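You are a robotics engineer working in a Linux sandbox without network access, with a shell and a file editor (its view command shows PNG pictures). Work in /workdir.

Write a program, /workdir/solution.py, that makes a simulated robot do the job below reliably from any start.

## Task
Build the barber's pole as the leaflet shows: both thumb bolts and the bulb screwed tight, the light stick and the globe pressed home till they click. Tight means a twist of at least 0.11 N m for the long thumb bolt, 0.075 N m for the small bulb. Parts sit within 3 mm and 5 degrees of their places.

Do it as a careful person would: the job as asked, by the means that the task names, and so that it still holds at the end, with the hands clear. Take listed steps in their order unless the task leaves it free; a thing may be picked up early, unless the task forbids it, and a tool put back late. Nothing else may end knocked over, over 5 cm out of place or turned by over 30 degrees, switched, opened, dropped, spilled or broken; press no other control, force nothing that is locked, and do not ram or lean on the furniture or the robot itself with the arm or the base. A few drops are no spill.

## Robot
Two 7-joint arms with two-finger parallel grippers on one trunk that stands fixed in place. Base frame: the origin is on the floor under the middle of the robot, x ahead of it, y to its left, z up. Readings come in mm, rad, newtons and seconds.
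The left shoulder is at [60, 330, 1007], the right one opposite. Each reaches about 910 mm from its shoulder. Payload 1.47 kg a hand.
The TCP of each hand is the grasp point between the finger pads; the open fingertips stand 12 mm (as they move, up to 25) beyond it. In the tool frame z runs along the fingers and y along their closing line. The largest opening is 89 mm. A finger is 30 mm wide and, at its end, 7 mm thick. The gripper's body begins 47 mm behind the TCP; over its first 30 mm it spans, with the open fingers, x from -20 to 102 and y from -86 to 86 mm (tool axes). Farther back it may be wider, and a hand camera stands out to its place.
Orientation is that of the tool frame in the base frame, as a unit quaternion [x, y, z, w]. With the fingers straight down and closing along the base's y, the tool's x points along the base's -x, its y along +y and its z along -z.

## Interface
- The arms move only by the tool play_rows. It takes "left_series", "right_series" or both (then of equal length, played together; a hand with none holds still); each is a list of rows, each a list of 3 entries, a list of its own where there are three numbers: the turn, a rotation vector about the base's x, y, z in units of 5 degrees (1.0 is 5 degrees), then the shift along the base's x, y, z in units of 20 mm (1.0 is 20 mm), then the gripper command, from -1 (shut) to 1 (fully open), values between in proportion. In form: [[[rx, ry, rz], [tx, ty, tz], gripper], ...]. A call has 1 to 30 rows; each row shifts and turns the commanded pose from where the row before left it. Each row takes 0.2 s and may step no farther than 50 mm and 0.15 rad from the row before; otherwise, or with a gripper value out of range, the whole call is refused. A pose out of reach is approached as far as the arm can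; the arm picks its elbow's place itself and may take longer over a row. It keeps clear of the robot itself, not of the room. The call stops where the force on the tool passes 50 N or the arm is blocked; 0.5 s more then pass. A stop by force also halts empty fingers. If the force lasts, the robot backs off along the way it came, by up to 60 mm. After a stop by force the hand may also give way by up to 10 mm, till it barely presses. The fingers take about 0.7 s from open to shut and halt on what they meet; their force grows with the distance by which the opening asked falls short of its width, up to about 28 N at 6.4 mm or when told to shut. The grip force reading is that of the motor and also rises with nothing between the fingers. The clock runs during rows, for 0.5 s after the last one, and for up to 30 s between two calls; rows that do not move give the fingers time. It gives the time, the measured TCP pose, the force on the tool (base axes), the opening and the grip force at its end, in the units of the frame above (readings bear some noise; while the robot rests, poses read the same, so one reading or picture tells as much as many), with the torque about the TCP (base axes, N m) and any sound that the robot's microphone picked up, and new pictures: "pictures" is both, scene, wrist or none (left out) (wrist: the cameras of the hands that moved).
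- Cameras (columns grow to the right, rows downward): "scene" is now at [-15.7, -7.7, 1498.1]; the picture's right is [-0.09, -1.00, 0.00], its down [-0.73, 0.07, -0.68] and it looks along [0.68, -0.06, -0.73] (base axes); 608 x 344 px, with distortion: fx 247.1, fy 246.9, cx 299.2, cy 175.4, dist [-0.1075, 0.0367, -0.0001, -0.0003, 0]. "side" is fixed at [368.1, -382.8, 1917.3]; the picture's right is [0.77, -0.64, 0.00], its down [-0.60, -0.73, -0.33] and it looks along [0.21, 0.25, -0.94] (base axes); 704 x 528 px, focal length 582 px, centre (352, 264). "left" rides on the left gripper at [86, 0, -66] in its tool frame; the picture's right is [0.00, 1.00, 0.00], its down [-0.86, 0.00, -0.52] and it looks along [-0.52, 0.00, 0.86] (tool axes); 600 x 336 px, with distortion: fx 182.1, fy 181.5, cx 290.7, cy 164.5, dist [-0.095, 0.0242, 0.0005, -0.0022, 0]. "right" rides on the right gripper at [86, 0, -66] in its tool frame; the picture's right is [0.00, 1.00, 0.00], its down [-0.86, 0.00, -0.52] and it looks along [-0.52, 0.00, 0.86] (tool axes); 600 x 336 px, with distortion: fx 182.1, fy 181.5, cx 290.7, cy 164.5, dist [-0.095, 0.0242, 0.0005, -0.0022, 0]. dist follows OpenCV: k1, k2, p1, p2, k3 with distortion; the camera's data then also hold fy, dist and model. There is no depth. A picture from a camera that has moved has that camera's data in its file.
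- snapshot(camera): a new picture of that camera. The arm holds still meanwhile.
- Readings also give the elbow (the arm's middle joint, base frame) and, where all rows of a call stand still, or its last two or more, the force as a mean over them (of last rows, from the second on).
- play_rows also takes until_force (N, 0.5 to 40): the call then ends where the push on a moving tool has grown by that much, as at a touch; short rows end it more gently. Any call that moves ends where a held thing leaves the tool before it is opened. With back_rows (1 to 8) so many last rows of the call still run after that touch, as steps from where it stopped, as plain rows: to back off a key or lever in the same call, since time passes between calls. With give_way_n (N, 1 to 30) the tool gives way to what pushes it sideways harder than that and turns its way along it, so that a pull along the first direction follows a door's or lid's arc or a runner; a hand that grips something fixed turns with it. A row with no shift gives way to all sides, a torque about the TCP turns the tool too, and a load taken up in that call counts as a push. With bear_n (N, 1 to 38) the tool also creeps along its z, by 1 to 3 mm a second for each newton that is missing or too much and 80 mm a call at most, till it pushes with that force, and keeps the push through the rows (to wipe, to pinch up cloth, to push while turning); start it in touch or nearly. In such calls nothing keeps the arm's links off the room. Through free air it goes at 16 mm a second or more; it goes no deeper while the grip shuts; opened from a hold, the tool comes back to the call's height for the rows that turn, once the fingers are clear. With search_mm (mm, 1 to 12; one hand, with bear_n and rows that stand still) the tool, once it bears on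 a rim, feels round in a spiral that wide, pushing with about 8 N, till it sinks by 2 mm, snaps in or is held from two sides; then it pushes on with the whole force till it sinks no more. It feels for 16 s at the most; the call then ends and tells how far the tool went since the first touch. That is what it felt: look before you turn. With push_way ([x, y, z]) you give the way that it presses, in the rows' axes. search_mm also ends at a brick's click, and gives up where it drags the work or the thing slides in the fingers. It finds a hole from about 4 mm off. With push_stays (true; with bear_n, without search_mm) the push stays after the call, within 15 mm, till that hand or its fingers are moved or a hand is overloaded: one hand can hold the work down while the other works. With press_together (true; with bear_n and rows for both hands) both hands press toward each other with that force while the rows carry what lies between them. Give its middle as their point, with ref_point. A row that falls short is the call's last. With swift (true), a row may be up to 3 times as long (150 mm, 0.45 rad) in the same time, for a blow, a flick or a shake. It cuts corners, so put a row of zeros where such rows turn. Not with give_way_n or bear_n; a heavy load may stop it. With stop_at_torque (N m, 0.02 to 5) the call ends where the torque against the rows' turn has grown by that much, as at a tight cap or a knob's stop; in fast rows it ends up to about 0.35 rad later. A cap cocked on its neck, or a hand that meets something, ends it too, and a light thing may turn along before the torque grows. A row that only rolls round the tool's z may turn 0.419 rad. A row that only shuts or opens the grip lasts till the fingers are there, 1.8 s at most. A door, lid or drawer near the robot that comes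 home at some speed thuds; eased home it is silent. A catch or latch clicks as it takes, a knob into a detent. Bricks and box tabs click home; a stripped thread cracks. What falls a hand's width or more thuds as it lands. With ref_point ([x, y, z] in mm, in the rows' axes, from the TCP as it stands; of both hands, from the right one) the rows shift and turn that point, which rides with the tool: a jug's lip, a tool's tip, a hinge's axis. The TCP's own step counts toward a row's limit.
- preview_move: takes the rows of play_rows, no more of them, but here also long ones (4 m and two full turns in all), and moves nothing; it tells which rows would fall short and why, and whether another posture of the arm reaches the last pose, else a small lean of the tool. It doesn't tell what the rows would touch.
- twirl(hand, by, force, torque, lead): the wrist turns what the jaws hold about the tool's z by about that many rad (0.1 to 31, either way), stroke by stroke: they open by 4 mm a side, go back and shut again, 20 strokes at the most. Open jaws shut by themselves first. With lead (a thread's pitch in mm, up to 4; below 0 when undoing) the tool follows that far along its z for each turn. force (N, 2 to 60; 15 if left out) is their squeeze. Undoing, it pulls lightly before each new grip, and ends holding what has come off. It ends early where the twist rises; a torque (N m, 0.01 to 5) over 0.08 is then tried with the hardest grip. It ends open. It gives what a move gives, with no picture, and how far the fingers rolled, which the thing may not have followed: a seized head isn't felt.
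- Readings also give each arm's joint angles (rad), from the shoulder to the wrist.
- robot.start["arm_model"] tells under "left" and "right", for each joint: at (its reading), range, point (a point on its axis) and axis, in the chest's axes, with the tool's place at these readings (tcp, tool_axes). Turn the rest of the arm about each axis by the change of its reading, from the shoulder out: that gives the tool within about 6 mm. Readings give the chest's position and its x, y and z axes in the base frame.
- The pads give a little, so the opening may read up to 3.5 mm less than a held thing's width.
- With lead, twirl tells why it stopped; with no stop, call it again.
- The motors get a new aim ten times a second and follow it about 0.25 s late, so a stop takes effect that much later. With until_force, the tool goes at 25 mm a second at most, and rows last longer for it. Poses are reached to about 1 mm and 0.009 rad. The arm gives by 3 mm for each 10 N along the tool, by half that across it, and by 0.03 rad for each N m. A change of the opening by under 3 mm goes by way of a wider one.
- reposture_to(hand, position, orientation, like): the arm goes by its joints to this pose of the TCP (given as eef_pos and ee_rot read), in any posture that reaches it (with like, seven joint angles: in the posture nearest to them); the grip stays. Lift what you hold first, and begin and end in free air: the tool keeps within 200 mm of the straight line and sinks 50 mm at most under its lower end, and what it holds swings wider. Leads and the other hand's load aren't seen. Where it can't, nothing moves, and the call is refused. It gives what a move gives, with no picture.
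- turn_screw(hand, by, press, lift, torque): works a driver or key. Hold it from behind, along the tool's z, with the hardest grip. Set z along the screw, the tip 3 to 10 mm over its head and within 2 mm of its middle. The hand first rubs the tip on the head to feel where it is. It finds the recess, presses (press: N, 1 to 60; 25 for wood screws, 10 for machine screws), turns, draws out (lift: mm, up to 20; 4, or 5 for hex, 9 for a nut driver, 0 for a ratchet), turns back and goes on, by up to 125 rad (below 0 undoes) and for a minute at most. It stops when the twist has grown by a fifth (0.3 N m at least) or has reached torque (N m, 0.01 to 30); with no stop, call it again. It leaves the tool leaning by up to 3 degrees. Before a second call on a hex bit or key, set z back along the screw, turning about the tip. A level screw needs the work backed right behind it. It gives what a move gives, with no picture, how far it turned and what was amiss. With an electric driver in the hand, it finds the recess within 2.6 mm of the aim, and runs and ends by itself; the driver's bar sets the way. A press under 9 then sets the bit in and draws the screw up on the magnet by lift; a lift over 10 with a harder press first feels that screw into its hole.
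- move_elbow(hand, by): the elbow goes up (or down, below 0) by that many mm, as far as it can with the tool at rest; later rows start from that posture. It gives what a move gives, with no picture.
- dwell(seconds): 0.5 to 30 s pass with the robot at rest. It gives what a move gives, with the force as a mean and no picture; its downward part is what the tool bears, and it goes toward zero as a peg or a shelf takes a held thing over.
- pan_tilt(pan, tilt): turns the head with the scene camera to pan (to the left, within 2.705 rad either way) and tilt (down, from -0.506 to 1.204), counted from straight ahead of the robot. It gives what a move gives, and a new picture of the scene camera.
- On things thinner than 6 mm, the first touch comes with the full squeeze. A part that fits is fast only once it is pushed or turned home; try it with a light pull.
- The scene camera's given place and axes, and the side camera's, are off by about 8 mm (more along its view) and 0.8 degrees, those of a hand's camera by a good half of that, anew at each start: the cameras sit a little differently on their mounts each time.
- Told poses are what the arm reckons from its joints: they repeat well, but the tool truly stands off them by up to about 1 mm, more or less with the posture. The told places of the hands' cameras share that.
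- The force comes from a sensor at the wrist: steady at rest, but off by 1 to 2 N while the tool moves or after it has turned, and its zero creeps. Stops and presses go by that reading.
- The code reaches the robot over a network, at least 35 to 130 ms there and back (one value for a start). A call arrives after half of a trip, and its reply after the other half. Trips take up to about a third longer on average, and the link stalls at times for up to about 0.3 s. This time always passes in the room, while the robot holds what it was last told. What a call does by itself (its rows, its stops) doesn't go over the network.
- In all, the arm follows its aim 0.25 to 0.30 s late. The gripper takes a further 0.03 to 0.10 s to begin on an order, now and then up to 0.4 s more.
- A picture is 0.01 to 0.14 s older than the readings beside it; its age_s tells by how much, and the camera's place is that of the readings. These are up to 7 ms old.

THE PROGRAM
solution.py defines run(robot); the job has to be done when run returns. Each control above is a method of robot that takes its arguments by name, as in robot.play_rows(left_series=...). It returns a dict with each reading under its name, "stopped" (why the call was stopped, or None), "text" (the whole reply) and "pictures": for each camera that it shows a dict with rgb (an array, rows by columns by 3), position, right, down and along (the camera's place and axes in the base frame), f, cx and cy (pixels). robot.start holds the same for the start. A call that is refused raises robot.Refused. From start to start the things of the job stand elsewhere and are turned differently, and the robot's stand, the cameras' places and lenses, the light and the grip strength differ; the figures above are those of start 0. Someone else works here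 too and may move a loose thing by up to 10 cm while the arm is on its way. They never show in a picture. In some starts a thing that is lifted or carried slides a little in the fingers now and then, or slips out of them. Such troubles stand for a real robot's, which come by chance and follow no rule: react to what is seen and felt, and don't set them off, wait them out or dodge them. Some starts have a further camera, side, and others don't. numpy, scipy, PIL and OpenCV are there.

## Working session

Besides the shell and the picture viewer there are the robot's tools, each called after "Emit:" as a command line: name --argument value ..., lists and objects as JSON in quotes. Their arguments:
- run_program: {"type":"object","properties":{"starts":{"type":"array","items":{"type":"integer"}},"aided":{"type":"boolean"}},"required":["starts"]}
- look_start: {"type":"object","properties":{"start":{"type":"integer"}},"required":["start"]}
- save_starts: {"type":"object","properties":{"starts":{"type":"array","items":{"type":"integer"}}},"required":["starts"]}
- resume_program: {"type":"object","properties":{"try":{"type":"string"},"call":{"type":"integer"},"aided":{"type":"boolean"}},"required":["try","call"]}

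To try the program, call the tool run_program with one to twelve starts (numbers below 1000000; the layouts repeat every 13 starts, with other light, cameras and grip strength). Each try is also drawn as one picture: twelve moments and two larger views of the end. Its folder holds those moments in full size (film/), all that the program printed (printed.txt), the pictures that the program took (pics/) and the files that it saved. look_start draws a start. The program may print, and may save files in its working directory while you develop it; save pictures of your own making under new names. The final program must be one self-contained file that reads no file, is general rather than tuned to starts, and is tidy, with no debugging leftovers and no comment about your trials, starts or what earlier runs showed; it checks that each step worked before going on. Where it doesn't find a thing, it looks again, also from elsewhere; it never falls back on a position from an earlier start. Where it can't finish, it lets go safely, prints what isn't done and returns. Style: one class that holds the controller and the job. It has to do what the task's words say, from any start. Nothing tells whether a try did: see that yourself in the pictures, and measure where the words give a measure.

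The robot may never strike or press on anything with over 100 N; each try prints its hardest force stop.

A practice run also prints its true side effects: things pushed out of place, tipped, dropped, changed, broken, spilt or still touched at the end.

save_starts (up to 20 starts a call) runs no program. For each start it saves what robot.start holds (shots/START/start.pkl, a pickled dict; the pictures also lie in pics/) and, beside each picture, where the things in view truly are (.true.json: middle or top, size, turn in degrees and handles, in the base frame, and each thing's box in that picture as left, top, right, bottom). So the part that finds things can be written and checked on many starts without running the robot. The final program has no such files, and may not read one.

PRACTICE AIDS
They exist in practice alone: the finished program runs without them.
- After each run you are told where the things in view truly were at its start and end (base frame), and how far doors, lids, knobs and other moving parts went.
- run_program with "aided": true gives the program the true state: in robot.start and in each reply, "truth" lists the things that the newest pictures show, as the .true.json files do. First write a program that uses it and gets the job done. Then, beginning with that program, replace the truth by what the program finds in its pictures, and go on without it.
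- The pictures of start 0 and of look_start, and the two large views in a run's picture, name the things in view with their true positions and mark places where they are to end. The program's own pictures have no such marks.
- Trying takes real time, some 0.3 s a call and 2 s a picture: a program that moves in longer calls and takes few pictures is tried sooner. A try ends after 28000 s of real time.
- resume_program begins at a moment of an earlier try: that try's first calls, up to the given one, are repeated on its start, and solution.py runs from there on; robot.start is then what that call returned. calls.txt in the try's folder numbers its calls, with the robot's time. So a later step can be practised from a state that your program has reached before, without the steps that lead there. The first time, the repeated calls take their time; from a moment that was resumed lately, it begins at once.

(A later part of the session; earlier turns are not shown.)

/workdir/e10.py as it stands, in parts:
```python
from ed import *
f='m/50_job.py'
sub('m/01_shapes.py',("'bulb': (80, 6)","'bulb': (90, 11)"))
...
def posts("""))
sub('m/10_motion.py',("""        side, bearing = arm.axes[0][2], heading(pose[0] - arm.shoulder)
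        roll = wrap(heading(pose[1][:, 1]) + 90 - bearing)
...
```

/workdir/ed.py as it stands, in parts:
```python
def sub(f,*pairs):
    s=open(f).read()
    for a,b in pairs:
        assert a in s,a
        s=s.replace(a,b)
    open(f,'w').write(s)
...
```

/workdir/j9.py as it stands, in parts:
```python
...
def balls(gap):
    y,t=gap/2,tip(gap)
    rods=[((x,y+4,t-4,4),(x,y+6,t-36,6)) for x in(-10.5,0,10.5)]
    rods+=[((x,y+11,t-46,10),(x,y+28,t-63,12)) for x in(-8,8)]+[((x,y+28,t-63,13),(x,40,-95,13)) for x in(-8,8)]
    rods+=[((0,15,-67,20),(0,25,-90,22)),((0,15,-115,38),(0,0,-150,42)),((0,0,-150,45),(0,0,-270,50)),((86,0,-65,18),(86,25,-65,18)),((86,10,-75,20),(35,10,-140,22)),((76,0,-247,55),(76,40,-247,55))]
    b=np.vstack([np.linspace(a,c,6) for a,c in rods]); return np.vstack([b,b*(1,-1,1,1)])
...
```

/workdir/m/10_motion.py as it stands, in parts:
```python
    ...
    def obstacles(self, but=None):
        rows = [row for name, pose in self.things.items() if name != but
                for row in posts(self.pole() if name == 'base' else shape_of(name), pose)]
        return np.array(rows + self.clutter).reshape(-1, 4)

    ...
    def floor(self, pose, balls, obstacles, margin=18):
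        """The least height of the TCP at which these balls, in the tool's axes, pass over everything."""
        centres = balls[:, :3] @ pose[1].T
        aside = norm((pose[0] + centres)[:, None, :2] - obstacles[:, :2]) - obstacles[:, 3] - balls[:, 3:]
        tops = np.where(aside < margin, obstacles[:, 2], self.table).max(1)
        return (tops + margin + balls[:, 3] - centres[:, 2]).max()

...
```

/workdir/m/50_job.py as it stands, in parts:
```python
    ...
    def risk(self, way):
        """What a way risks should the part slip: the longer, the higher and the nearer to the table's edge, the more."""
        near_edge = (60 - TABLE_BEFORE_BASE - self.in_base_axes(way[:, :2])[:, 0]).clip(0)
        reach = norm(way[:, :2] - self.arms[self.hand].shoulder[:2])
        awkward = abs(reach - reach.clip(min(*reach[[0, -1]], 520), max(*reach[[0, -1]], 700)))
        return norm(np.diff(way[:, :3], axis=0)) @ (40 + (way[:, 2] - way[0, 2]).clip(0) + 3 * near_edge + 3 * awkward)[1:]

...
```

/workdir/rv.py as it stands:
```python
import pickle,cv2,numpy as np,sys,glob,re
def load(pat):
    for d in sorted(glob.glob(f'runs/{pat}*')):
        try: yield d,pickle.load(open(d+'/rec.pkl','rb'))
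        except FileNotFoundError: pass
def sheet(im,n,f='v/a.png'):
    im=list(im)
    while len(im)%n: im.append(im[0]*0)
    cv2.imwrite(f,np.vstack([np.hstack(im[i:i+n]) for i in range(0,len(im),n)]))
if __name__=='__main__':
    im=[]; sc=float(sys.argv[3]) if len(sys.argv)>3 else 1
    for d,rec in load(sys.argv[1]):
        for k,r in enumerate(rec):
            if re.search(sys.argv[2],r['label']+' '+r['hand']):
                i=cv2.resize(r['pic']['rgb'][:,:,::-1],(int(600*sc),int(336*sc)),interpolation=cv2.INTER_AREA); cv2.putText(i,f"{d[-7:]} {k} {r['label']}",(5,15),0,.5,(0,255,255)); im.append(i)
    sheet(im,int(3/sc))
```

```bash
cd /workdir && ls; ls runs 2>/dev/null | tail -5; cat off.py; cat dr.py; cat nv.py; cat ed.py; cat ll.sh
```

```text
crop.py
dev.py
dr.py
e.py
e1.py
e10.py
e2.py
e3.py
e4.py
e5.py
e6.py
e7.py
e8.py
e9.py
ed.py
ex1.py
ex2.py
ex3.py
ex_base.py
fv.py
geo.py
hold.pkl
j1.py
j2.py
j3.py
j4.py
j5.py
j6.py
j7.py
j8.py
j9.py
kin.py
lay.py
lg.sh
ll.sh
m
m_023
mkhold.py
mont.py
mounts.pkl
nv.py
o0.txt
o1.txt
off.py
pics
recm.py
runs
rv.py
shots
sl.py
solution.py
src
st.py
start0
t.py
t1.py
t10.py
t11.py
t12.py
t13.py
t14.py
t15.py
t16.pkl
t16.py
t16b.py
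t17.py
t18.py
t19.py
t19b.py
t2.py
t3.py
t4.py
t5.py
t6.py
t7.py
t8.py
t9.py
v
z2.py
z3.py
z4.py
zoom.py
028_start60
028_start61
028_start62
028_start63
028_start66
import glob,time,sys
from rv import *
exec(compile(''.join(open(f).read() for f in sorted(glob.glob('m/*.py'))),'main','exec'))
np.set_printoptions(precision=2,suppress=True,linewidth=200)
def blank():
    b=PoleBuilder.__new__(PoleBuilder); b.mount={h:np.zeros(6) for h in HANDS}; return b
def mkview(b,r,margin=3):
    v=b.prepare(r['hand'],r['pic'],r['pose'],r['gap']); v.rgb=r['pic']['rgb'].astype('float32'); v.label=r['label']; v.tool=r['pose']; return v
def things(rec):
    T={}
    for r in rec[:9]:
        for t in r['truth']: T.setdefault((t['name'],round(t['centre'][0]/9),round(t['centre'][1]/9)),t)
    T=list(T.values())
    if not any(t['name']=='pole base' for t in T): T.append(dict(name='pole base',centre=[700,[t for t in T if t['name']=='pop screen'][0]['centre'][1]-536,769],yaw=-90,foot_top_z=[740,798]))
    return T
def tpose(t): return np.r_[t['centre'][:2],t['foot_top_z'][0]].astype(float),turn(UP,t['yaw']+90)
def draw(b,v,shape,pose,n=360,behind=(),rad=None,text=''):
    P,_,_=b.visible(v,shape,pose,behind); u=b.project(v,pose[0]+P@pose[1].T) if len(P) else np.array([[300.,168]]); c=(u.min(0)+u.max(0))/2; rad=rad or int(np.ptp(u,axis=0).max()/2+10)
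    i=cv2.getRectSubPix(v.rgb[:,:,::-1].copy(),(2*rad,2*rad),tuple(map(float,c))); i=cv2.resize((255*(i.clip(0,255)/255.)**.75).astype('uint8'),(n,n),interpolation=cv2.INTER_CUBIC)
    for q in (u-c)*n/2/rad+(n-1)/2: cv2.circle(i,tuple((q*16).round().astype(int)),14,(0,255,0),-1,cv2.LINE_AA,4)
    cv2.putText(i,text,(3,12),0,.42,(0,255,255))
    return i
def rims(items,shape,behind=()):
    """items: (b,view,pose)"""
    G={}
    for b,v,pose in items:
        P,U,N,W=b.edge_marks(v,shape,pose,behind)
        if not len(P): continue
        eye=(b.camera(v)[0]-pose[0])@pose[1]; f=lambda Q:b.project(v,pose[0]+Q@pose[1].T)
        for i,s in enumerate(shape):
            for j,(Q,T) in enumerate(solid_edges(s,eye,.01)):
                k=norm(P[:,None]-Q).min(1)<1e-6
                if not k.any(): continue
                out=(P[k]-(s[1],s[2],0))*(1,1,0)
                if s[0]=='box': out=out-np.outer(out@T[0],T[0])
                out/=norm(out)[:,None]; u=f(P[k])
                G.setdefault((i,min(j,2+bool(s[6])) if s[0]!='box' else j),[]).append(np.c_[((U[k]-u)*N[k]).sum(1),((f(P[k]+out)-u)*N[k]).sum(1),((f(P[k]+UP)-u)*N[k]).sum(1),W[k]])
    for (i,j),g in sorted(G.items()):
        g=np.vstack(g); x=np.zeros(2); r=0
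        for _ in range(8):
            w=g[:,3]/np.sqrt(1+((g[:,0]-g[:,1:3]@x)/.6)**2); A=g[:,1:3]*w[:,None]; x=np.linalg.solve(A.T@A+np.eye(2)*.5,A.T@(g[:,0]*w))
            w1=g[:,3]**2/(1+((g[:,0]-g[:,1]*r)/.6)**2); r=(w1*g[:,0]*g[:,1]).sum()/(w1*g[:,1]**2).sum()
        print('  ',shape[i],j,'n',len(g),'dr,dz',x,'dr %.2f w %.2f mad %.2f'%(r,g[:,3].mean(),np.median(np.abs(g[:,0]-g[:,1:3]@x))))
NAMES={'ring':'drive ring','stick':'light stick','drum':'striped drum','bush':'top bush','tube':'clear tube','collar':'brass collar','pillar':'hollow pillar','crown':'pole crown','bolt':'long thumb bolt','bulb':'small bulb','globe':'white globe','plate':'name plate'}
def data(pat='018'):
    M=pickle.load(open('mounts.pkl','rb'))
    for d,rec in load(pat):
        b=blank(); b.base={}
        for h in HANDS:
            if (d[-2:],h) in M: b.mount[h],b.base[h]=M[d[-2:],h]
        yield d[-2:],b,rec,things(rec)
BASE=SHAPES['base']
def rackpose(T):
    P=[t for t in T if t['name'] in('hollow pillar','long thumb bolt')]; A=tpose(P[0])[1]
    return np.r_[np.mean([t['centre'][:2] for t in P],0),740]-33*A[:,0],A
import glob,re,sys
# dr.py RUN : one line per drop
for f in sorted(glob.glob(f'runs/{sys.argv[1]}*/log.txt')):
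    o='';on=False
    for l in open(f):
        n=l.split()[0][1:]; l=re.sub(r' +',' ',l.split(']',1)[-1].strip()).replace('[ ','[').replace('.0,',',').replace('.0]',']')
        if l.startswith('DROP'): o=f"{f.split('start')[1][:-8]}:{n} {l[5:]}"; on=True; tr=''
        elif not on: continue
        elif l.startswith('examine'): sc=re.search(r' (-?\d\.\d\d) ',l)[1]; t=re.search(r'[TC]\[.*',l); t=t[0] if t else ''; o+=f' |{n} {sc}'+(' '+t if t!=tr and (t[:1]=='C' or float(sc)>.3) else ''); tr=t
        elif l.startswith('mid'): o+=' '+re.sub(r'\.\d?','',l[4:]) if float(sc)>.25 and 'tilt 0.' not in l else ''
        elif l.startswith('PLAN'): o+=' PLAN'+re.search(r'lean( \d+)',l)[1]+('' if 'None' in l else ' via')
        elif l.startswith('sight'): o+=' s'+re.search(r' (-?\d\.\d\d) ',l)[1]
        elif l.startswith('hold') and ' 0.00 ' not in l: t=re.search(r'[TC]\[.*',l); o+=' hold '+(t[0] if t else '')
        elif l.startswith('RESULT'): print(o,'=>',l[7:70].replace('RuntimeError','').replace('StopIteration()','(taken)')); on=False
    if on: print(o)
from off import *
# nv.py RUN regex [size]
im=[]; n=int(sys.argv[3]) if len(sys.argv)>3 else 300
for d,rec in load(sys.argv[1]):
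    for r in rec:
        for tag,name,score,pose,shape,behind in r['notes']:
            t=f"{d.split('start')[1]}:{r['label']} {tag} {score:.2f}"
            if re.search(sys.argv[2],t):
                b=blank(); b.mount[r['hand']]=r['mount']; im.append(draw(b,mkview(b,r),shape,pose,n,behind,text=t))
sheet(im[:(1800//n)*(1500//n)],1800//n)
def sub(f,*pairs):
    s=open(f).read()
    for a,b in pairs:
        assert a in s,a
        s=s.replace(a,b)
    open(f,'w').write(s)
def between(f,a,b,new):
    s=open(f).read(); i=s.index(a); j=s.index(b,i+1) if b else len(s)
    open(f,'w').write(s[:i]+new+s[j:])
#!/bin/bash
# ll.sh RUN START from to : compact log lines
awk -v a=$3 -v b=$4 '{n=substr($1,2)+0} n>=a&&n<=b' runs/$1*_start$2/log.txt | sed -E "s/ +/ /g; s/\[ /[/g; s/ \]/]/g; s/ j3 [-0-9.]+//; s/ Tz [-0-9.]+//; s/'until_force': /u/; s/'give_way_n': /g/; s/^\[([0-9]+) [0-9]+\]/\1/; s/ \. ([lr]) play/ \1/; s/\.([] ])/\1/g; s/ y-?[0-9]+ t/ t/; s/STOP the tool touched.*/STOP/" | cut -c1-${5:-150}
```

```bash
cd /workdir && cat > e.py <<'E'
from ed import *
sub('m/10_motion.py',("tops = np.where(aside < margin, obstacles[:, 2], self.table).max(1)\n        return (tops + margin + balls[:, 3] - centres[:, 2]).max()","tops = np.where(aside < margin, obstacles[:, 2] + margin, self.table).max(1)\n        return (tops + balls[:, 3] - centres[:, 2]).max()"))
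sub('m/50_job.py',("(40 + (way[:, 2] - way[0, 2]).clip(0) + 3 * near_edge + 3 * awkward)[1:]","(20 + (way[:, 2] - way[0, 2]).clip(0) + 2 * near_edge + 2 * awkward)[1:]"))
E
python e.py; cat m/*.py dev.py > solution.py; python -c "import solution"; cat sl.py; cat st.py; cat rv.py
```

```text
import glob,re,numpy as np
# slides: jumps of the truth offset of a held part between two calls in the carry
for f in sorted(glob.glob('runs/0[12]*/log.txt')):
    prev=None
    for l in open(f):
        m=re.search(r'PLAN (\w+)( \d)? (\w+) lean (\d+)',l)
        if m: cur=m[1]+' '+m[4]; prev=None; carry=True
        if 'mouth' in l: carry=False
        m=re.search(r'(hold|foot).*T\[([^\]]*)\] y\S+ t(\d+)',l)
        if m and carry:
            T=np.array(m[2].split(),float)
            if prev is not None and np.linalg.norm(T-prev)>3.5 and m[1]=='foot': print(f[5:16],l.split(']')[0],cur,(T-prev).round(1),'tilt',m[3])
            prev=T
import glob,re,sys,collections
# stats of a tag in the logs: st.py RUN
D=collections.defaultdict(lambda:collections.defaultdict(list))
for f in sorted(glob.glob(f'runs/{sys.argv[1]}*/log.txt')):
    for l in open(f):
        m=re.search(r'\] seat (\w+)( \d)? dz (\S+) (\S+)',l)
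        if m: D[m[1]]['dz'].append(float(m[3])); D[m[1]]['seat'].append(float(m[4]))
        m=re.search(r'\] (sight|scan|pole|head) (\w+)( \d)? +(\d\.\d\d)',l)
        if m: D[m[2]][m[1]].append(float(m[4]))
for n,d in D.items():
    print(n,' '.join(f"{k} {sorted(v)[0]:g},{sorted(v)[min(1,len(v)-1)]:g}..{sorted(v)[len(v)//2]:g}..{sorted(v)[-1]:g}" for k,v in d.items()))
import pickle,cv2,numpy as np,sys,glob,re
def load(pat):
    for d in sorted(glob.glob(f'runs/{pat}*')):
        try: yield d,pickle.load(open(d+'/rec.pkl','rb'))
        except FileNotFoundError: pass
def sheet(im,n,f='v/a.png'):
    im=list(im)
    while len(im)%n: im.append(im[0]*0)
    cv2.imwrite(f,np.vstack([np.hstack(im[i:i+n]) for i in range(0,len(im),n)]))
if __name__=='__main__':
    im=[]; sc=float(sys.argv[3]) if len(sys.argv)>3 else 1
    for d,rec in load(sys.argv[1]):
        for k,r in enumerate(rec):
            if re.search(sys.argv[2],r['label']+' '+r['hand']):
                i=cv2.resize(r['pic']['rgb'][:,:,::-1],(int(600*sc),int(336*sc)),interpolation=cv2.INTER_AREA); cv2.putText(i,f"{d[-7:]} {k} {r['label']}",(5,15),0,.5,(0,255,255)); im.append(i)
    sheet(im,int(3/sc))
```

Emit:
run_program --starts '[100,101,102,103,104,105,106,107]' --aided true

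```text
start 100: the program ran to its end; ended at 1066 s after 579 calls; force stops 0; side effects: none; picture: runs/029_start100/film.png
truly, at the start (base frame, mm): drive ring middle [593.0, 316.0, 750.0], turned -179.0 degrees; striped drum middle [567.0, 177.0, 799.0], turned 166.0 degrees; top bush middle [578.0, 90.0, 748.0], turned 152.0 degrees; clear tube middle [540.0, 248.0, 815.0], turned -116.0 degrees; brass collar middle [694.0, 442.0, 749.0], turned 21.0 degrees; hollow pillar middle [737.0, -226.0, 820.0], turned -86.0 degrees; hollow pillar middle [741.0, -278.0, 820.0], turned -86.0 degrees; pole crown middle [717.0, 204.0, 759.0], turned -67.0 degrees; name plate middle [665.0, -147.0, 766.0], turned -86.0 degrees; light stick middle [677.0, -283.0, 813.0], turned -86.0 degrees; long thumb bolt middle [730.0, -123.0, 835.0], turned -86.0 degrees; long thumb bolt middle [734.0, -174.0, 835.0], turned -86.0 degrees; small bulb middle [876.0, -269.0, 761.0], turned 171.0 degrees; white globe middle [723.0, -442.0, 772.0], turned -6.0 degrees; pole base middle [700.0, 10.0, 769.0], turned -90.0 degrees; pole parts stand middle [703.0, -203.0, 774.0], turned -86.0 degrees
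truly, at the end (base frame, mm): drive ring middle [700.0, 10.0, 793.0], turned -120.0 degrees; striped drum middle [700.0, 10.0, 847.0], turned 146.0 degrees; top bush middle [700.0, 10.0, 908.0], turned 140.0 degrees; clear tube middle [700.0, 10.0, 851.0], turned -136.0 degrees; brass collar middle [700.0, 10.0, 785.0], turned -28.0 degrees; hollow pillar middle [699.0, -35.0, 855.0], turned -40.0 degrees; hollow pillar middle [700.0, 55.0, 855.0], turned -91.0 degrees; pole crown middle [700.0, 10.0, 939.0], turned -91.0 degrees; name plate middle [655.0, 10.0, 793.0], turned -91.0 degrees; light stick middle [700.0, 10.0, 847.0], turned -60.0 degrees; long thumb bolt middle [700.0, -35.0, 865.0], turned -101.0 degrees; long thumb bolt middle [700.0, 55.0, 865.0], turned -90.0 degrees; small bulb middle [700.0, 10.0, 966.0], turned -160.0 degrees; white globe middle [700.0, 10.0, 976.0], turned 44.0 degrees; pop screen middle [660.0, 546.0, 824.0], turned -90.0 degrees; pole parts stand middle [703.0, -203.0, 774.0], turned -86.0 degrees
end {}

start 101: the program ran to its end; ended at 1508 s after 936 calls; force stops 0; side effects: none; picture: runs/029_start101/film.png
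truly, at the start (base frame, mm): drive ring middle [586.0, 307.0, 750.0], turned 97.0 degrees; striped drum middle [719.0, 345.0, 799.0], turned -14.0 degrees; top bush middle [817.0, -1.0, 748.0], turned 34.0 degrees; clear tube middle [590.0, 396.0, 815.0], turned 109.0 degrees; brass collar middle [588.0, 189.0, 749.0], turned 75.0 degrees; hollow pillar middle [749.0, -257.0, 820.0], turned -119.0 degrees; hollow pillar middle [724.0, -302.0, 820.0], turned -119.0 degrees; pole crown middle [726.0, 153.0, 759.0], turned 164.0 degrees; name plate middle [731.0, -152.0, 766.0], turned -119.0 degrees; light stick middle [667.0, -272.0, 813.0], turned -119.0 degrees; long thumb bolt middle [799.0, -166.0, 835.0], turned -119.0 degrees; long thumb bolt middle [774.0, -211.0, 835.0], turned -119.0 degrees; small bulb middle [607.0, -436.0, 761.0], turned 21.0 degrees; white globe middle [589.0, -332.0, 772.0], turned -179.0 degrees; pole parts stand middle [732.0, -218.0, 774.0], turned -119.0 degrees; pole base middle [700.0, 10.0, 769.0], turned -90.0 degrees
truly, at the end (base frame, mm): drive ring middle [700.0, 9.0, 793.0], turned 57.0 degrees; striped drum middle [699.0, 9.0, 847.0], turned -44.0 degrees; top bush middle [699.0, 9.0, 908.0], turned 24.0 degrees; clear tube middle [700.0, 9.0, 851.0], turned 69.0 degrees; brass collar middle [700.0, 9.0, 785.0], turned 54.0 degrees; hollow pillar middle [700.0, -35.0, 855.0], turned -39.0 degrees; hollow pillar middle [700.0, 55.0, 855.0], turned -120.0 degrees; pole crown middle [700.0, 10.0, 939.0], turned 90.0 degrees; name plate middle [655.0, 10.0, 793.0], turned -90.0 degrees; light stick middle [700.0, 10.0, 847.0], turned -90.0 degrees; long thumb bolt middle [700.0, -35.0, 865.0], turned -138.0 degrees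; long thumb bolt middle [700.0, 55.0, 865.0], turned -91.0 degrees; small bulb middle [700.0, 10.0, 966.0], turned 51.0 degrees; white globe middle [700.0, 10.0, 976.0], turned -139.0 degrees; pop screen middle [660.0, 546.0, 824.0], turned -90.0 degrees; pole parts stand middle [732.0, -219.0, 774.0], turned -119.0 degrees
the plate does not go into its place
end {'plate': 119}

start 102: the program ran to its end; ended at 1089 s after 602 calls; force stops 0; side effects: none; picture: runs/029_start102/film.png
truly, at the start (base frame, mm): drive ring middle [707.0, 243.0, 750.0], turned -150.0 degrees; striped drum middle [786.0, 238.0, 799.0], turned 126.0 degrees; top bush middle [625.0, 321.0, 748.0], turned -47.0 degrees; clear tube middle [678.0, 455.0, 815.0], turned -68.0 degrees; brass collar middle [540.0, 334.0, 749.0], turned 120.0 degrees; hollow pillar middle [607.0, -293.0, 820.0], turned -111.0 degrees; hollow pillar middle [589.0, -342.0, 820.0], turned -111.0 degrees; pole crown middle [591.0, 161.0, 759.0], turned 119.0 degrees; name plate middle [575.0, -191.0, 766.0], turned -111.0 degrees; light stick middle [529.0, -319.0, 813.0], turned -111.0 degrees; long thumb bolt middle [644.0, -196.0, 835.0], turned -111.0 degrees; long thumb bolt middle [626.0, -245.0, 835.0], turned -111.0 degrees; small bulb middle [853.0, -228.0, 761.0], turned -49.0 degrees; white globe middle [549.0, -60.0, 772.0], turned -154.0 degrees
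truly, at the end (base frame, mm): drive ring middle [699.0, 10.0, 793.0], turned -158.0 degrees; striped drum middle [699.0, 10.0, 847.0], turned 105.0 degrees; top bush middle [699.0, 10.0, 908.0], turned -77.0 degrees; clear tube middle [699.0, 10.0, 851.0], turned -138.0 degrees; brass collar middle [700.0, 11.0, 785.0], turned 112.0 degrees; hollow pillar middle [699.0, -35.0, 855.0], turned -41.0 degrees; hollow pillar middle [700.0, 55.0, 855.0], turned -112.0 degrees; pole crown middle [699.0, 10.0, 939.0], turned 89.0 degrees; name plate middle [655.0, 10.0, 793.0], turned -91.0 degrees; light stick middle [700.0, 10.0, 847.0], turned -81.0 degrees; long thumb bolt middle [699.0, -35.0, 865.0], turned -133.0 degrees; long thumb bolt middle [700.0, 55.0, 865.0], turned -100.0 degrees; small bulb middle [699.0, 10.0, 966.0], turned -29.0 degrees; white globe middle [699.0, 10.0, 976.0], turned -143.0 degrees; pole parts stand middle [585.0, -258.0, 774.0], turned -111.0 degrees; pop screen middle [660.0, 546.0, 824.0], turned -90.0 degrees
end {}

start 103: the program ran to its end; ended at 1085 s after 580 calls; force stops 0; side effects: none; picture: runs/029_start103/film.png
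truly, at the start (base frame, mm): drive ring middle [616.0, 284.0, 750.0], turned -88.0 degrees; striped drum middle [539.0, 42.0, 799.0], turned 72.0 degrees; top bush middle [634.0, 219.0, 748.0], turned -159.0 degrees; clear tube middle [821.0, 310.0, 815.0], turned -84.0 degrees; brass collar middle [572.0, 118.0, 749.0], turned -75.0 degrees; hollow pillar middle [710.0, -333.0, 820.0], turned -115.0 degrees; hollow pillar middle [688.0, -380.0, 820.0], turned -115.0 degrees; pole crown middle [727.0, 113.0, 759.0], turned 131.0 degrees; name plate middle [685.0, -229.0, 766.0], turned -115.0 degrees; light stick middle [630.0, -353.0, 813.0], turned -115.0 degrees; long thumb bolt middle [754.0, -239.0, 835.0], turned -115.0 degrees; long thumb bolt middle [732.0, -286.0, 835.0], turned -115.0 degrees; small bulb middle [580.0, -68.0, 761.0], turned 43.0 degrees; white globe middle [545.0, -232.0, 772.0], turned 153.0 degrees; pomade tin middle [132.0, -550.0, 1119.0], turned -180.0 degrees; pomade tin lid middle [132.0, -550.0, 1127.0], turned 180.0 degrees
truly, at the end (base frame, mm): drive ring middle [700.0, -39.0, 793.0], turned -109.0 degrees; striped drum middle [700.0, -39.0, 847.0], turned 70.0 degrees; top bush middle [700.0, -39.0, 908.0], turned -180.0 degrees; clear tube middle [700.0, -40.0, 851.0], turned -110.0 degrees; brass collar middle [700.0, -40.0, 785.0], turned -87.0 degrees; hollow pillar middle [699.0, -85.0, 855.0], turned -50.0 degrees; hollow pillar middle [701.0, 5.0, 855.0], turned -110.0 degrees; pole crown middle [700.0, -40.0, 939.0], turned 89.0 degrees; name plate middle [655.0, -39.0, 793.0], turned -91.0 degrees; light stick middle [700.0, -40.0, 847.0], turned -91.0 degrees; long thumb bolt middle [699.0, -85.0, 865.0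], turned -117.0 degrees; long thumb bolt middle [701.0, 5.0, 865.0], turned -72.0 degrees; small bulb middle [700.0, -40.0, 966.0], turned 33.0 degrees; white globe middle [700.0, -40.0, 976.0], turned -177.0 degrees; pop screen middle [660.0, 496.0, 824.0], turned -90.0 degrees; pole parts stand middle [691.0, -296.0, 774.0], turned -115.0 degrees
end {}

start 104: the program ran to its end; ended at 1381 s after 883 calls; force stops 0; side effects: none; picture: runs/029_start104/film.png
truly, at the start (base frame, mm): drive ring middle [808.0, 61.0, 750.0], turned -63.0 degrees; striped drum middle [782.0, 293.0, 799.0], turned 36.0 degrees; top bush middle [585.0, 223.0, 748.0], turned 89.0 degrees; clear tube middle [571.0, 105.0, 815.0], turned 90.0 degrees; brass collar middle [579.0, 309.0, 749.0], turned 114.0 degrees; hollow pillar middle [714.0, -345.0, 820.0], turned -77.0 degrees; hollow pillar middle [726.0, -395.0, 820.0], turned -77.0 degrees; pole crown middle [573.0, -36.0, 759.0], turned -82.0 degrees; name plate middle [631.0, -278.0, 766.0], turned -77.0 degrees; light stick middle [664.0, -410.0, 813.0], turned -77.0 degrees; long thumb bolt middle [691.0, -243.0, 835.0], turned -77.0 degrees; long thumb bolt middle [703.0, -294.0, 835.0], turned -77.0 degrees; small bulb middle [588.0, -164.0, 761.0], turned -116.0 degrees; white globe middle [743.0, -527.0, 772.0], turned 67.0 degrees
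truly, at the end (base frame, mm): drive ring middle [699.0, -90.0, 793.0], turned -91.0 degrees; striped drum middle [700.0, -90.0, 847.0], turned 4.0 degrees; top bush middle [700.0, -90.0, 908.0], turned 69.0 degrees; clear tube middle [700.0, -91.0, 851.0], turned 79.0 degrees; brass collar middle [700.0, -91.0, 785.0], turned 84.0 degrees; hollow pillar middle [699.0, -136.0, 855.0], turned 70.0 degrees; hollow pillar middle [700.0, -45.0, 855.0], turned -79.0 degrees; pole crown middle [700.0, -91.0, 939.0], turned -91.0 degrees; name plate middle [655.0, -90.0, 793.0], turned -91.0 degrees; light stick middle [700.0, -91.0, 847.0], turned -51.0 degrees; long thumb bolt middle [699.0, -136.0, 865.0], turned -69.0 degrees; long thumb bolt middle [700.0, -46.0, 865.0], turned -95.0 degrees; small bulb middle [700.0, -91.0, 966.0], turned -116.0 degrees; white globe middle [700.0, -91.0, 976.0], turned 125.0 degrees; pop screen middle [660.0, 446.0, 824.0], turned -90.0 degrees; square post middle [690.0, 504.0, 819.0], turned -90.0 degrees
the bolt 2 slipped from the fingers
the plate does not go into its place
end {'stick': 24, 'pillar 1': 18, 'bolt 2': 13, 'plate': 86}

start 105: the program ran to its end; ended at 1142 s after 601 calls; force stops 0; side effects: none; picture: runs/029_start105/film.png
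truly, at the start (base frame, mm): drive ring middle [660.0, 352.0, 750.0], turned 75.0 degrees; striped drum middle [915.0, 311.0, 799.0], turned -173.0 degrees; top bush middle [579.0, 66.0, 748.0], turned 120.0 degrees; clear tube middle [740.0, 280.0, 815.0], turned 66.0 degrees; brass collar middle [557.0, 202.0, 749.0], turned 122.0 degrees; hollow pillar middle [721.0, -392.0, 820.0], turned -106.0 degrees; hollow pillar middle [706.0, -442.0, 820.0], turned -106.0 degrees; pole crown middle [693.0, 168.0, 759.0], turned 161.0 degrees; name plate middle [681.0, -293.0, 766.0], turned -106.0 degrees; light stick middle [645.0, -424.0, 813.0], turned -106.0 degrees; long thumb bolt middle [750.0, -293.0, 835.0], turned -106.0 degrees; long thumb bolt middle [735.0, -342.0, 835.0], turned -106.0 degrees; small bulb middle [620.0, -183.0, 761.0], turned -99.0 degrees; white globe middle [750.0, -179.0, 772.0], turned -9.0 degrees; pomade tin middle [132.0, -550.0, 1119.0], turned 180.0 degrees; pomade tin lid middle [132.0, -550.0, 1127.0], turned 180.0 degrees
truly, at the end (base frame, mm): drive ring middle [700.0, -40.0, 793.0], turned 54.0 degrees; striped drum middle [701.0, -39.0, 847.0], turned 179.0 degrees; top bush middle [700.0, -40.0, 908.0], turned 120.0 degrees; clear tube middle [699.0, -40.0, 851.0], turned 33.0 degrees; brass collar middle [700.0, -40.0, 785.0], turned 101.0 degrees; hollow pillar middle [699.0, -84.0, 855.0], turned -52.0 degrees; hollow pillar middle [701.0, 5.0, 855.0], turned -102.0 degrees; pole crown middle [700.0, -40.0, 939.0], turned 89.0 degrees; name plate middle [655.0, -39.0, 793.0], turned -91.0 degrees; light stick middle [700.0, -40.0, 847.0], turned -81.0 degrees; long thumb bolt middle [699.0, -85.0, 865.0],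 turned -96.0 degrees; long thumb bolt middle [701.0, 5.0, 865.0], turned -69.0 degrees; small bulb middle [700.0, -40.0, 966.0], turned -99.0 degrees; white globe middle [700.0, -40.0, 976.0], turned 9.0 degrees; pop screen middle [660.0, 496.0, 824.0], turned -90.0 degrees; pole parts stand middle [696.0, -358.0, 774.0], turned -106.0 degrees
the bolt 2 slipped from the fingers
end {'tube': 14, 'bolt 2': 13}

start 106: the program ran to its end; ended at 1416 s after 843 calls; force stops 0; side effects: none; picture: runs/029_start106/film.png
truly, at the start (base frame, mm): drive ring middle [608.0, 335.0, 750.0], turned 22.0 degrees; striped drum middle [700.0, 300.0, 799.0], turned -157.0 degrees; top bush middle [547.0, 141.0, 748.0], turned 40.0 degrees; clear tube middle [698.0, 407.0, 815.0], turned 150.0 degrees; brass collar middle [542.0, 233.0, 749.0], turned -74.0 degrees; hollow pillar middle [714.0, -310.0, 820.0], turned -96.0 degrees; hollow pillar middle [709.0, -362.0, 820.0], turned -96.0 degrees; pole crown middle [706.0, 158.0, 759.0], turned -157.0 degrees; name plate middle [657.0, -220.0, 766.0], turned -96.0 degrees; light stick middle [646.0, -356.0, 813.0], turned -96.0 degrees; long thumb bolt middle [724.0, -207.0, 835.0], turned -96.0 degrees; long thumb bolt middle [719.0, -259.0, 835.0], turned -96.0 degrees; small bulb middle [847.0, -191.0, 761.0], turned -31.0 degrees; white globe middle [561.0, -149.0, 772.0], turned 134.0 degrees; pole parts stand middle [684.0, -281.0, 774.0], turned -96.0 degrees; pole base middle [700.0, 10.0, 769.0], turned -90.0 degrees
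truly, at the end (base frame, mm): drive ring middle [699.0, 9.0, 793.0], turned 0.0 degrees; striped drum middle [699.0, 9.0, 847.0], turned 171.0 degrees; top bush middle [699.0, 9.0, 908.0], turned 29.0 degrees; clear tube middle [700.0, 9.0, 851.0], turned 108.0 degrees; brass collar middle [699.0, 9.0, 785.0], turned -75.0 degrees; hollow pillar middle [698.0, -37.0, 855.0], turned -42.0 degrees; hollow pillar middle [700.0, 54.0, 855.0], turned -91.0 degrees; pole crown middle [699.0, 9.0, 939.0], turned -91.0 degrees; name plate middle [654.0, 10.0, 793.0], turned -92.0 degrees; light stick middle [699.0, 9.0, 847.0], turned -62.0 degrees; long thumb bolt middle [698.0, -36.0, 865.0], turned -97.0 degrees; long thumb bolt middle [701.0, 54.0, 865.0], turned -92.0 degrees; small bulb middle [699.0, 9.0, 966.0], turned -11.0 degrees; white globe middle [699.0, 9.0, 976.0], turned 154.0 degrees; pop screen middle [660.0, 546.0, 824.0], turned -90.0 degrees; pole parts stand middle [684.0, -283.0, 774.0], turned -95.0 degrees
the plate does not go into its place
end {'plate': 95}

start 107: the program ran to its end; ended at 1168 s after 622 calls; force stops 0; side effects: none; picture: runs/029_start107/film.png
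truly, at the start (base frame, mm): drive ring middle [573.0, 279.0, 750.0], turned -13.0 degrees; striped drum middle [569.0, -5.0, 799.0], turned 164.0 degrees; top bush middle [749.0, 462.0, 748.0], turned -93.0 degrees; clear tube middle [592.0, 167.0, 815.0], turned 81.0 degrees; brass collar middle [675.0, 323.0, 749.0], turned -176.0 degrees; hollow pillar middle [734.0, -291.0, 820.0], turned -90.0 degrees; hollow pillar middle [734.0, -343.0, 820.0], turned -90.0 degrees; pole crown middle [712.0, 172.0, 759.0], turned -25.0 degrees; name plate middle [668.0, -207.0, 766.0], turned -90.0 degrees; light stick middle [670.0, -343.0, 813.0], turned -90.0 degrees; long thumb bolt middle [734.0, -187.0, 835.0], turned -90.0 degrees; long thumb bolt middle [734.0, -239.0, 835.0], turned -90.0 degrees; small bulb middle [867.0, -238.0, 761.0], turned -153.0 degrees; white globe middle [567.0, -163.0, 772.0], turned 97.0 degrees; pole base middle [700.0, 10.0, 769.0], turned -90.0 degrees; pole parts stand middle [701.0, -265.0, 774.0], turned -90.0 degrees
truly, at the end (base frame, mm): drive ring middle [700.0, 9.0, 793.0], turned -23.0 degrees; striped drum middle [700.0, 9.0, 847.0], turned 161.0 degrees; top bush middle [701.0, 9.0, 908.0], turned -163.0 degrees; clear tube middle [700.0, 8.0, 851.0], turned 71.0 degrees; brass collar middle [700.0, 9.0, 785.0], turned 156.0 degrees; hollow pillar middle [701.0, -36.0, 855.0], turned -42.0 degrees; hollow pillar middle [701.0, 54.0, 855.0], turned -90.0 degrees; pole crown middle [701.0, 9.0, 939.0], turned -90.0 degrees; name plate middle [656.0, 9.0, 793.0], turned -90.0 degrees; light stick middle [701.0, 9.0, 847.0], turned -59.0 degrees; long thumb bolt middle [701.0, -36.0, 865.0], turned -99.0 degrees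; long thumb bolt middle [701.0, 54.0, 865.0], turned -84.0 degrees; small bulb middle [701.0, 9.0, 966.0], turned -133.0 degrees; white globe middle [701.0, 9.0, 976.0], turned 117.0 degrees; pop screen middle [660.0, 546.0, 824.0], turned -90.0 degrees; pole parts stand middle [701.0, -265.0, 774.0], turned -90.0 degrees
the drum slipped from the fingers
end {'drum': 13}
```

```bash
cd /workdir && for s in 100 101 102 103 104 105 106 107; do echo == $s; awk '/PLAN plate/{p=1} p' runs/029_start$s/log.txt | grep -E "PLAN|sight|hold|seat|examine|walls" | sed -E 's/ +/ /g' | cut -c1-140 | head -12; done
```

```text
== 100
[552 1014] PLAN plate right lean 60 take 4 put 0 0.1s None
[557 1030] sight plate 0.63 [ 668. -147.2 749. ] tilt [0. 0.] yaw 3.9 T[-3. 0.2 0. ] y4 t0
[560 1034] sight plate 0.61 [ 668.3 -147.8 749. ] tilt [0. 0.] yaw 3.9 T[-3.3 0.8 0. ] y4 t0
[562 1036] hold plate 0.00 [ 667.6 -147.4 749. ] tilt [-0. 0.1] yaw 3.9 T[-1.6 0.4 0. ] y4 t0
[565 1043] hold plate 0.64 [596.5 11.9 806.8] tilt [-0.3 -0.2] yaw -0.3 T[-2.5 0.1 0.2] y0 t0
[577 1062] seat plate dz 1.1 0.56 [656. 9.4 778. ] tilt [ 0. -0.] yaw -1.1 T[-1. 0.6 -2. ] y-1 t0
== 101
[555 1031] PLAN plate left lean 60 take -29 put 0 0.1s None
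[561 1049] sight plate 0.63 [ 728.1 -151.8 749. ] tilt [0. 0.] yaw -29.2 T[2.9 0.8 0. ] y-29 t0
[564 1054] sight plate 0.58 [ 730.2 -149.4 749. ] tilt [0. 0.] yaw -29.2 T[ 0.8 -1.6 0. ] y-29 t0
[566 1056] hold plate 0.00 [ 728.9 -152.3 749. ] tilt [0.1 0.2] yaw -29.2 T[ 2.1 -0.7 -0. ] y-30 t0
[569 1064] hold plate 0.37 [595. 9.4 805.2] tilt [-0.4 -0.4] yaw -0.3 T[4. 0.6 0.8] y-1 t1
[605 1105] seat plate dz 14.5 0.34 [655.9 11.2 790.4] tilt [-0. -0.1] yaw -0.1 T[ 7.1 -1.2 -14.4] y-1 t0
[621 1125] examine plate 0.41 [651.1 8.2 790.4] tilt [-0. -0.1] yaw -5.7 T[ 11.9 1.8 -14.4] y-1 t0
[621 1125] PLAN plate left lean 60 take -6 put 0 0.0s None
[626 1139] sight plate 0.49 [656.6 7. 790.4] tilt [-0. -0.1] yaw -5.7 T[ 6.4 3. -14.4] y-1 t0
[629 1144] sight plate 0.40 [659.4 7.4 790.4] tilt [-0. -0.1] yaw -5.7 T[ 3.6 2.6 -14.4] y-1 t0
[631 1145] hold plate 0.00 [660.3 6.4 790.4] tilt [-0. -0.] yaw -5.7 T[ 2.7 -0.4 -14.4] y0 t0
[634 1161] hold plate 0.33 [596.9 8.3 805.6] tilt [-0.1 -0.2] yaw -0.8 T[ 4.1 -0.3 -14.6] y5 t0
== 102
[574 1034] PLAN plate left lean 60 take -20 put 0 0.0s None
[580 1053] sight plate 0.62 [ 570.8 -192.5 749. ] tilt [0. 0.] yaw -20.3 T[4.2 1.5 0. ] y-21 t0
[583 1057] sight plate 0.52 [ 574.1 -191.3 749. ] tilt [0. 0.] yaw -20.3 T[0.9 0.3 0. ] y-21 t0
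[585 1059] hold plate 0.00 [ 575.2 -193.1 749. ] tilt [-0.1 -0.2] yaw -20.3 T[-0.2 0.1 0. ] y-22 t1
[588 1066] hold plate 0.52 [596.2 9.2 805.2] tilt [-0.1 0.1] yaw -0.8 T[-0.2 -0.2 -0.2] y-2 t0
[600 1084] seat plate dz 0.6 0.64 [653.9 10.4 776.2] tilt [-0. -0.1] yaw -0.6 T[ 1.1 -0.4 -0.2] y-1 t0
== 103
[553 1031] PLAN plate right lean 60 take -25 put 0 0.0s None
[558 1047] sight plate 0.59 [ 686. -229.8 749. ] tilt [0. 0.] yaw -25.2 T[-1. 0.8 0. ] y-25 t0
[561 1052] sight plate 0.61 [ 686.4 -229.8 749. ] tilt [0. 0.] yaw -25.2 T[-1.4 0.8 0. ] y-25 t0
[563 1054] hold plate 0.00 [ 686.4 -230.3 749. ] tilt [-0. -0.1] yaw -25.2 T[-1.4 0.3 0. ] y-25 t0
[566 1061] hold plate 0.60 [593.3 -39.2 805. ] tilt [-0.1 0. ] yaw -0.0 T[-0.3 0.2 -0. ] y0 t0
[578 1081] seat plate dz 1.4 0.60 [654.2 -40.4 777.3] tilt [0. 0.] yaw -1.5 T[ 0.8 1.4 -1.3] y-1 t0
== 104
[637 1076] PLAN plate right lean 60 take 13 put 0 0.1s None
[642 1092] sight plate 0.68 [ 628.7 -281.4 749. ] tilt [0. 0.] yaw 12.9 T[2.3 3.4 0. ] y13 t0
[645 1096] sight plate 0.54 [ 629.8 -284.6 749. ] tilt [0. 0.] yaw 12.9 T[1.2 6.6 0. ] y13 t0
[647 1098] hold plate 0.00 [ 628.9 -280.5 749. ] tilt [-0. 0.1] yaw 12.9 T[2.1 0.5 0. ] y13 t0
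[650 1106] hold plate 0.44 [593.7 -90.4 806. ] tilt [0.1 0.1] yaw -1.1 T[3.3 0.4 0. ] y-1 t1
[706 1158] walls plate -0.04 [655.2 -89.9 784.7] tilt [0.1 0.1] yaw -0.6 T[ 3.8 -0.1 0.3] y-1 t1
[709 1162] hold plate 0.45 [593.8 -89.7 806.9] tilt [0.1 0.1] yaw -0.6 T[ 4.2 -0.3 0.1] y-1 t0
[765 1215] walls plate -0.07 [654.9 -88.7 784.9] tilt [ 0. -0.4] yaw -1.0 T[ 4.1 -0.3 0.1] y-1 t1
[768 1219] hold plate 0.44 [594.3 -88.7 806.5] tilt [0. 0.1] yaw -1.0 T[ 3.7 -0.3 0.5] y-1 t0
[824 1272] walls plate -0.01 [655.6 -89.8 784.6] tilt [-0.1 0.2] yaw -0.5 T[ 3.4 -0.2 0.4] y-1 t0
[849 1320] examine plate 0.56 [569.2 193.9 742. ] tilt [-0. 0.3] yaw 21.8 T[-1.2 -0.9 -2. ] y21 t0
[849 1320] PLAN plate right lean 60 take 22 put 0 0.1s None
== 105
[573 1086] PLAN plate right lean 60 take -16 put 0 0.1s None
[578 1102] sight plate 0.64 [ 680.7 -293.2 749. ] tilt [0. 0.] yaw -16.2 T[0.3 0.2 0. ] y-16 t0
[581 1106] sight plate 0.58 [ 680.9 -293.2 749. ] tilt [0. 0.] yaw -16.2 T[0.1 0.2 0. ] y-16 t0
[583 1108] hold plate 0.00 [ 680.9 -293.7 749. ] tilt [-0. -0.] yaw -16.2 T[ 0.1 -0.3 0. ] y-17 t0
[587 1118] hold plate 0.60 [592.3 -38. 805. ] tilt [-0.6 0. ] yaw -0.7 T[-0.3 -0. 0. ] y-1 t1
[599 1138] seat plate dz 1.3 0.60 [653.7 -39.9 777.4] tilt [-0. 0.1] yaw -1.5 T[ 1.3 0.9 -1.4] y-1 t0
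== 106
[554 1031] PLAN plate right lean 60 take -5 put 0 0.1s None
[559 1048] sight plate 0.66 [ 647.7 -222.4 749. ] tilt [0. 0.] yaw -5.3 T[9.3 2.4 0. ] y-6 t0
[562 1052] sight plate 0.56 [ 645.2 -220.1 749. ] tilt [0. 0.] yaw -5.3 T[11.8 0.1 0. ] y-6 t0
[564 1054] hold plate 0.00 [ 644.8 -221.7 749. ] tilt [0. 0.2] yaw -5.3 T[12.2 -1.3 -0. ] y-6 t1
[567 1062] hold plate 0.22 [591.9 11.7 805.5] tilt [0.4 0.1] yaw -2.1 T[ 9.1 -0.7 -0.5] y-3 t1
[579 1081] seat plate dz 2.3 0.28 [652.2 10.1 777.9] tilt [ 0. -0.] yaw -1.9 T[10.8 -0.1 -1.9] y-2 t0
[597 1101] examine plate 0.48 [650.2 12.1 777.9] tilt [ 0. -0.] yaw -3.9 T[12.8 -2.1 -1.9] y-2 t0
[597 1101] PLAN plate left lean 60 take -4 put 0 0.1s None
[602 1116] sight plate 0.61 [662.4 9.3 777.9] tilt [ 0. -0.] yaw -3.9 T[ 0.6 0.7 -1.9] y-2 t0
[605 1120] sight plate 0.52 [662.5 11.2 777.9] tilt [ 0. -0.] yaw -3.9 T[ 0.5 -1.2 -1.9] y-2 t0
[607 1122] hold plate 0.00 [662.6 8.9 777.9] tilt [0. 0.1] yaw -3.9 T[ 0.4 0.1 -1.9] y-3 t0
[611 1138] hold plate 0.53 [591. 12.1 805.8] tilt [0.4 0.1] yaw -2.1 T[ 0. -0.1 -1.8] y-1 t1
== 107
[592 1110] PLAN plate right lean 60 take -0 put 0 0.1s None
[597 1126] sight plate 0.67 [ 669.7 -206. 749. ] tilt [0. 0.] yaw -0.2 T[-1.7 -1. 0. ] y0 t0
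[600 1131] sight plate 0.67 [ 669.6 -206.5 749. ] tilt [0. 0.] yaw -0.2 T[-1.6 -0.5 0. ] y0 t0
[602 1133] hold plate 0.00 [ 668.6 -205.9 749. ] tilt [0. 0.4] yaw -0.2 T[-0.6 -1.1 0. ] y0 t0
[605 1141] hold plate 0.62 [595.8 9.8 806.6] tilt [ 0. -0.2] yaw 0.4 T[-0.8 -0.8 -0.6] y1 t1
[620 1163] seat plate dz 0.7 0.58 [655.8 8.9 777.6] tilt [-0. 0.] yaw -0.9 T[ 0.2 0.1 -1.6] y0 t0
```

```bash
cd /workdir && python nv.py 029 '(101:5[56]\d|104:6[45]\d|106:5[56]\d|100:5[56]\d) plate (sight|hold)' 400
```

```text
(no output)
```

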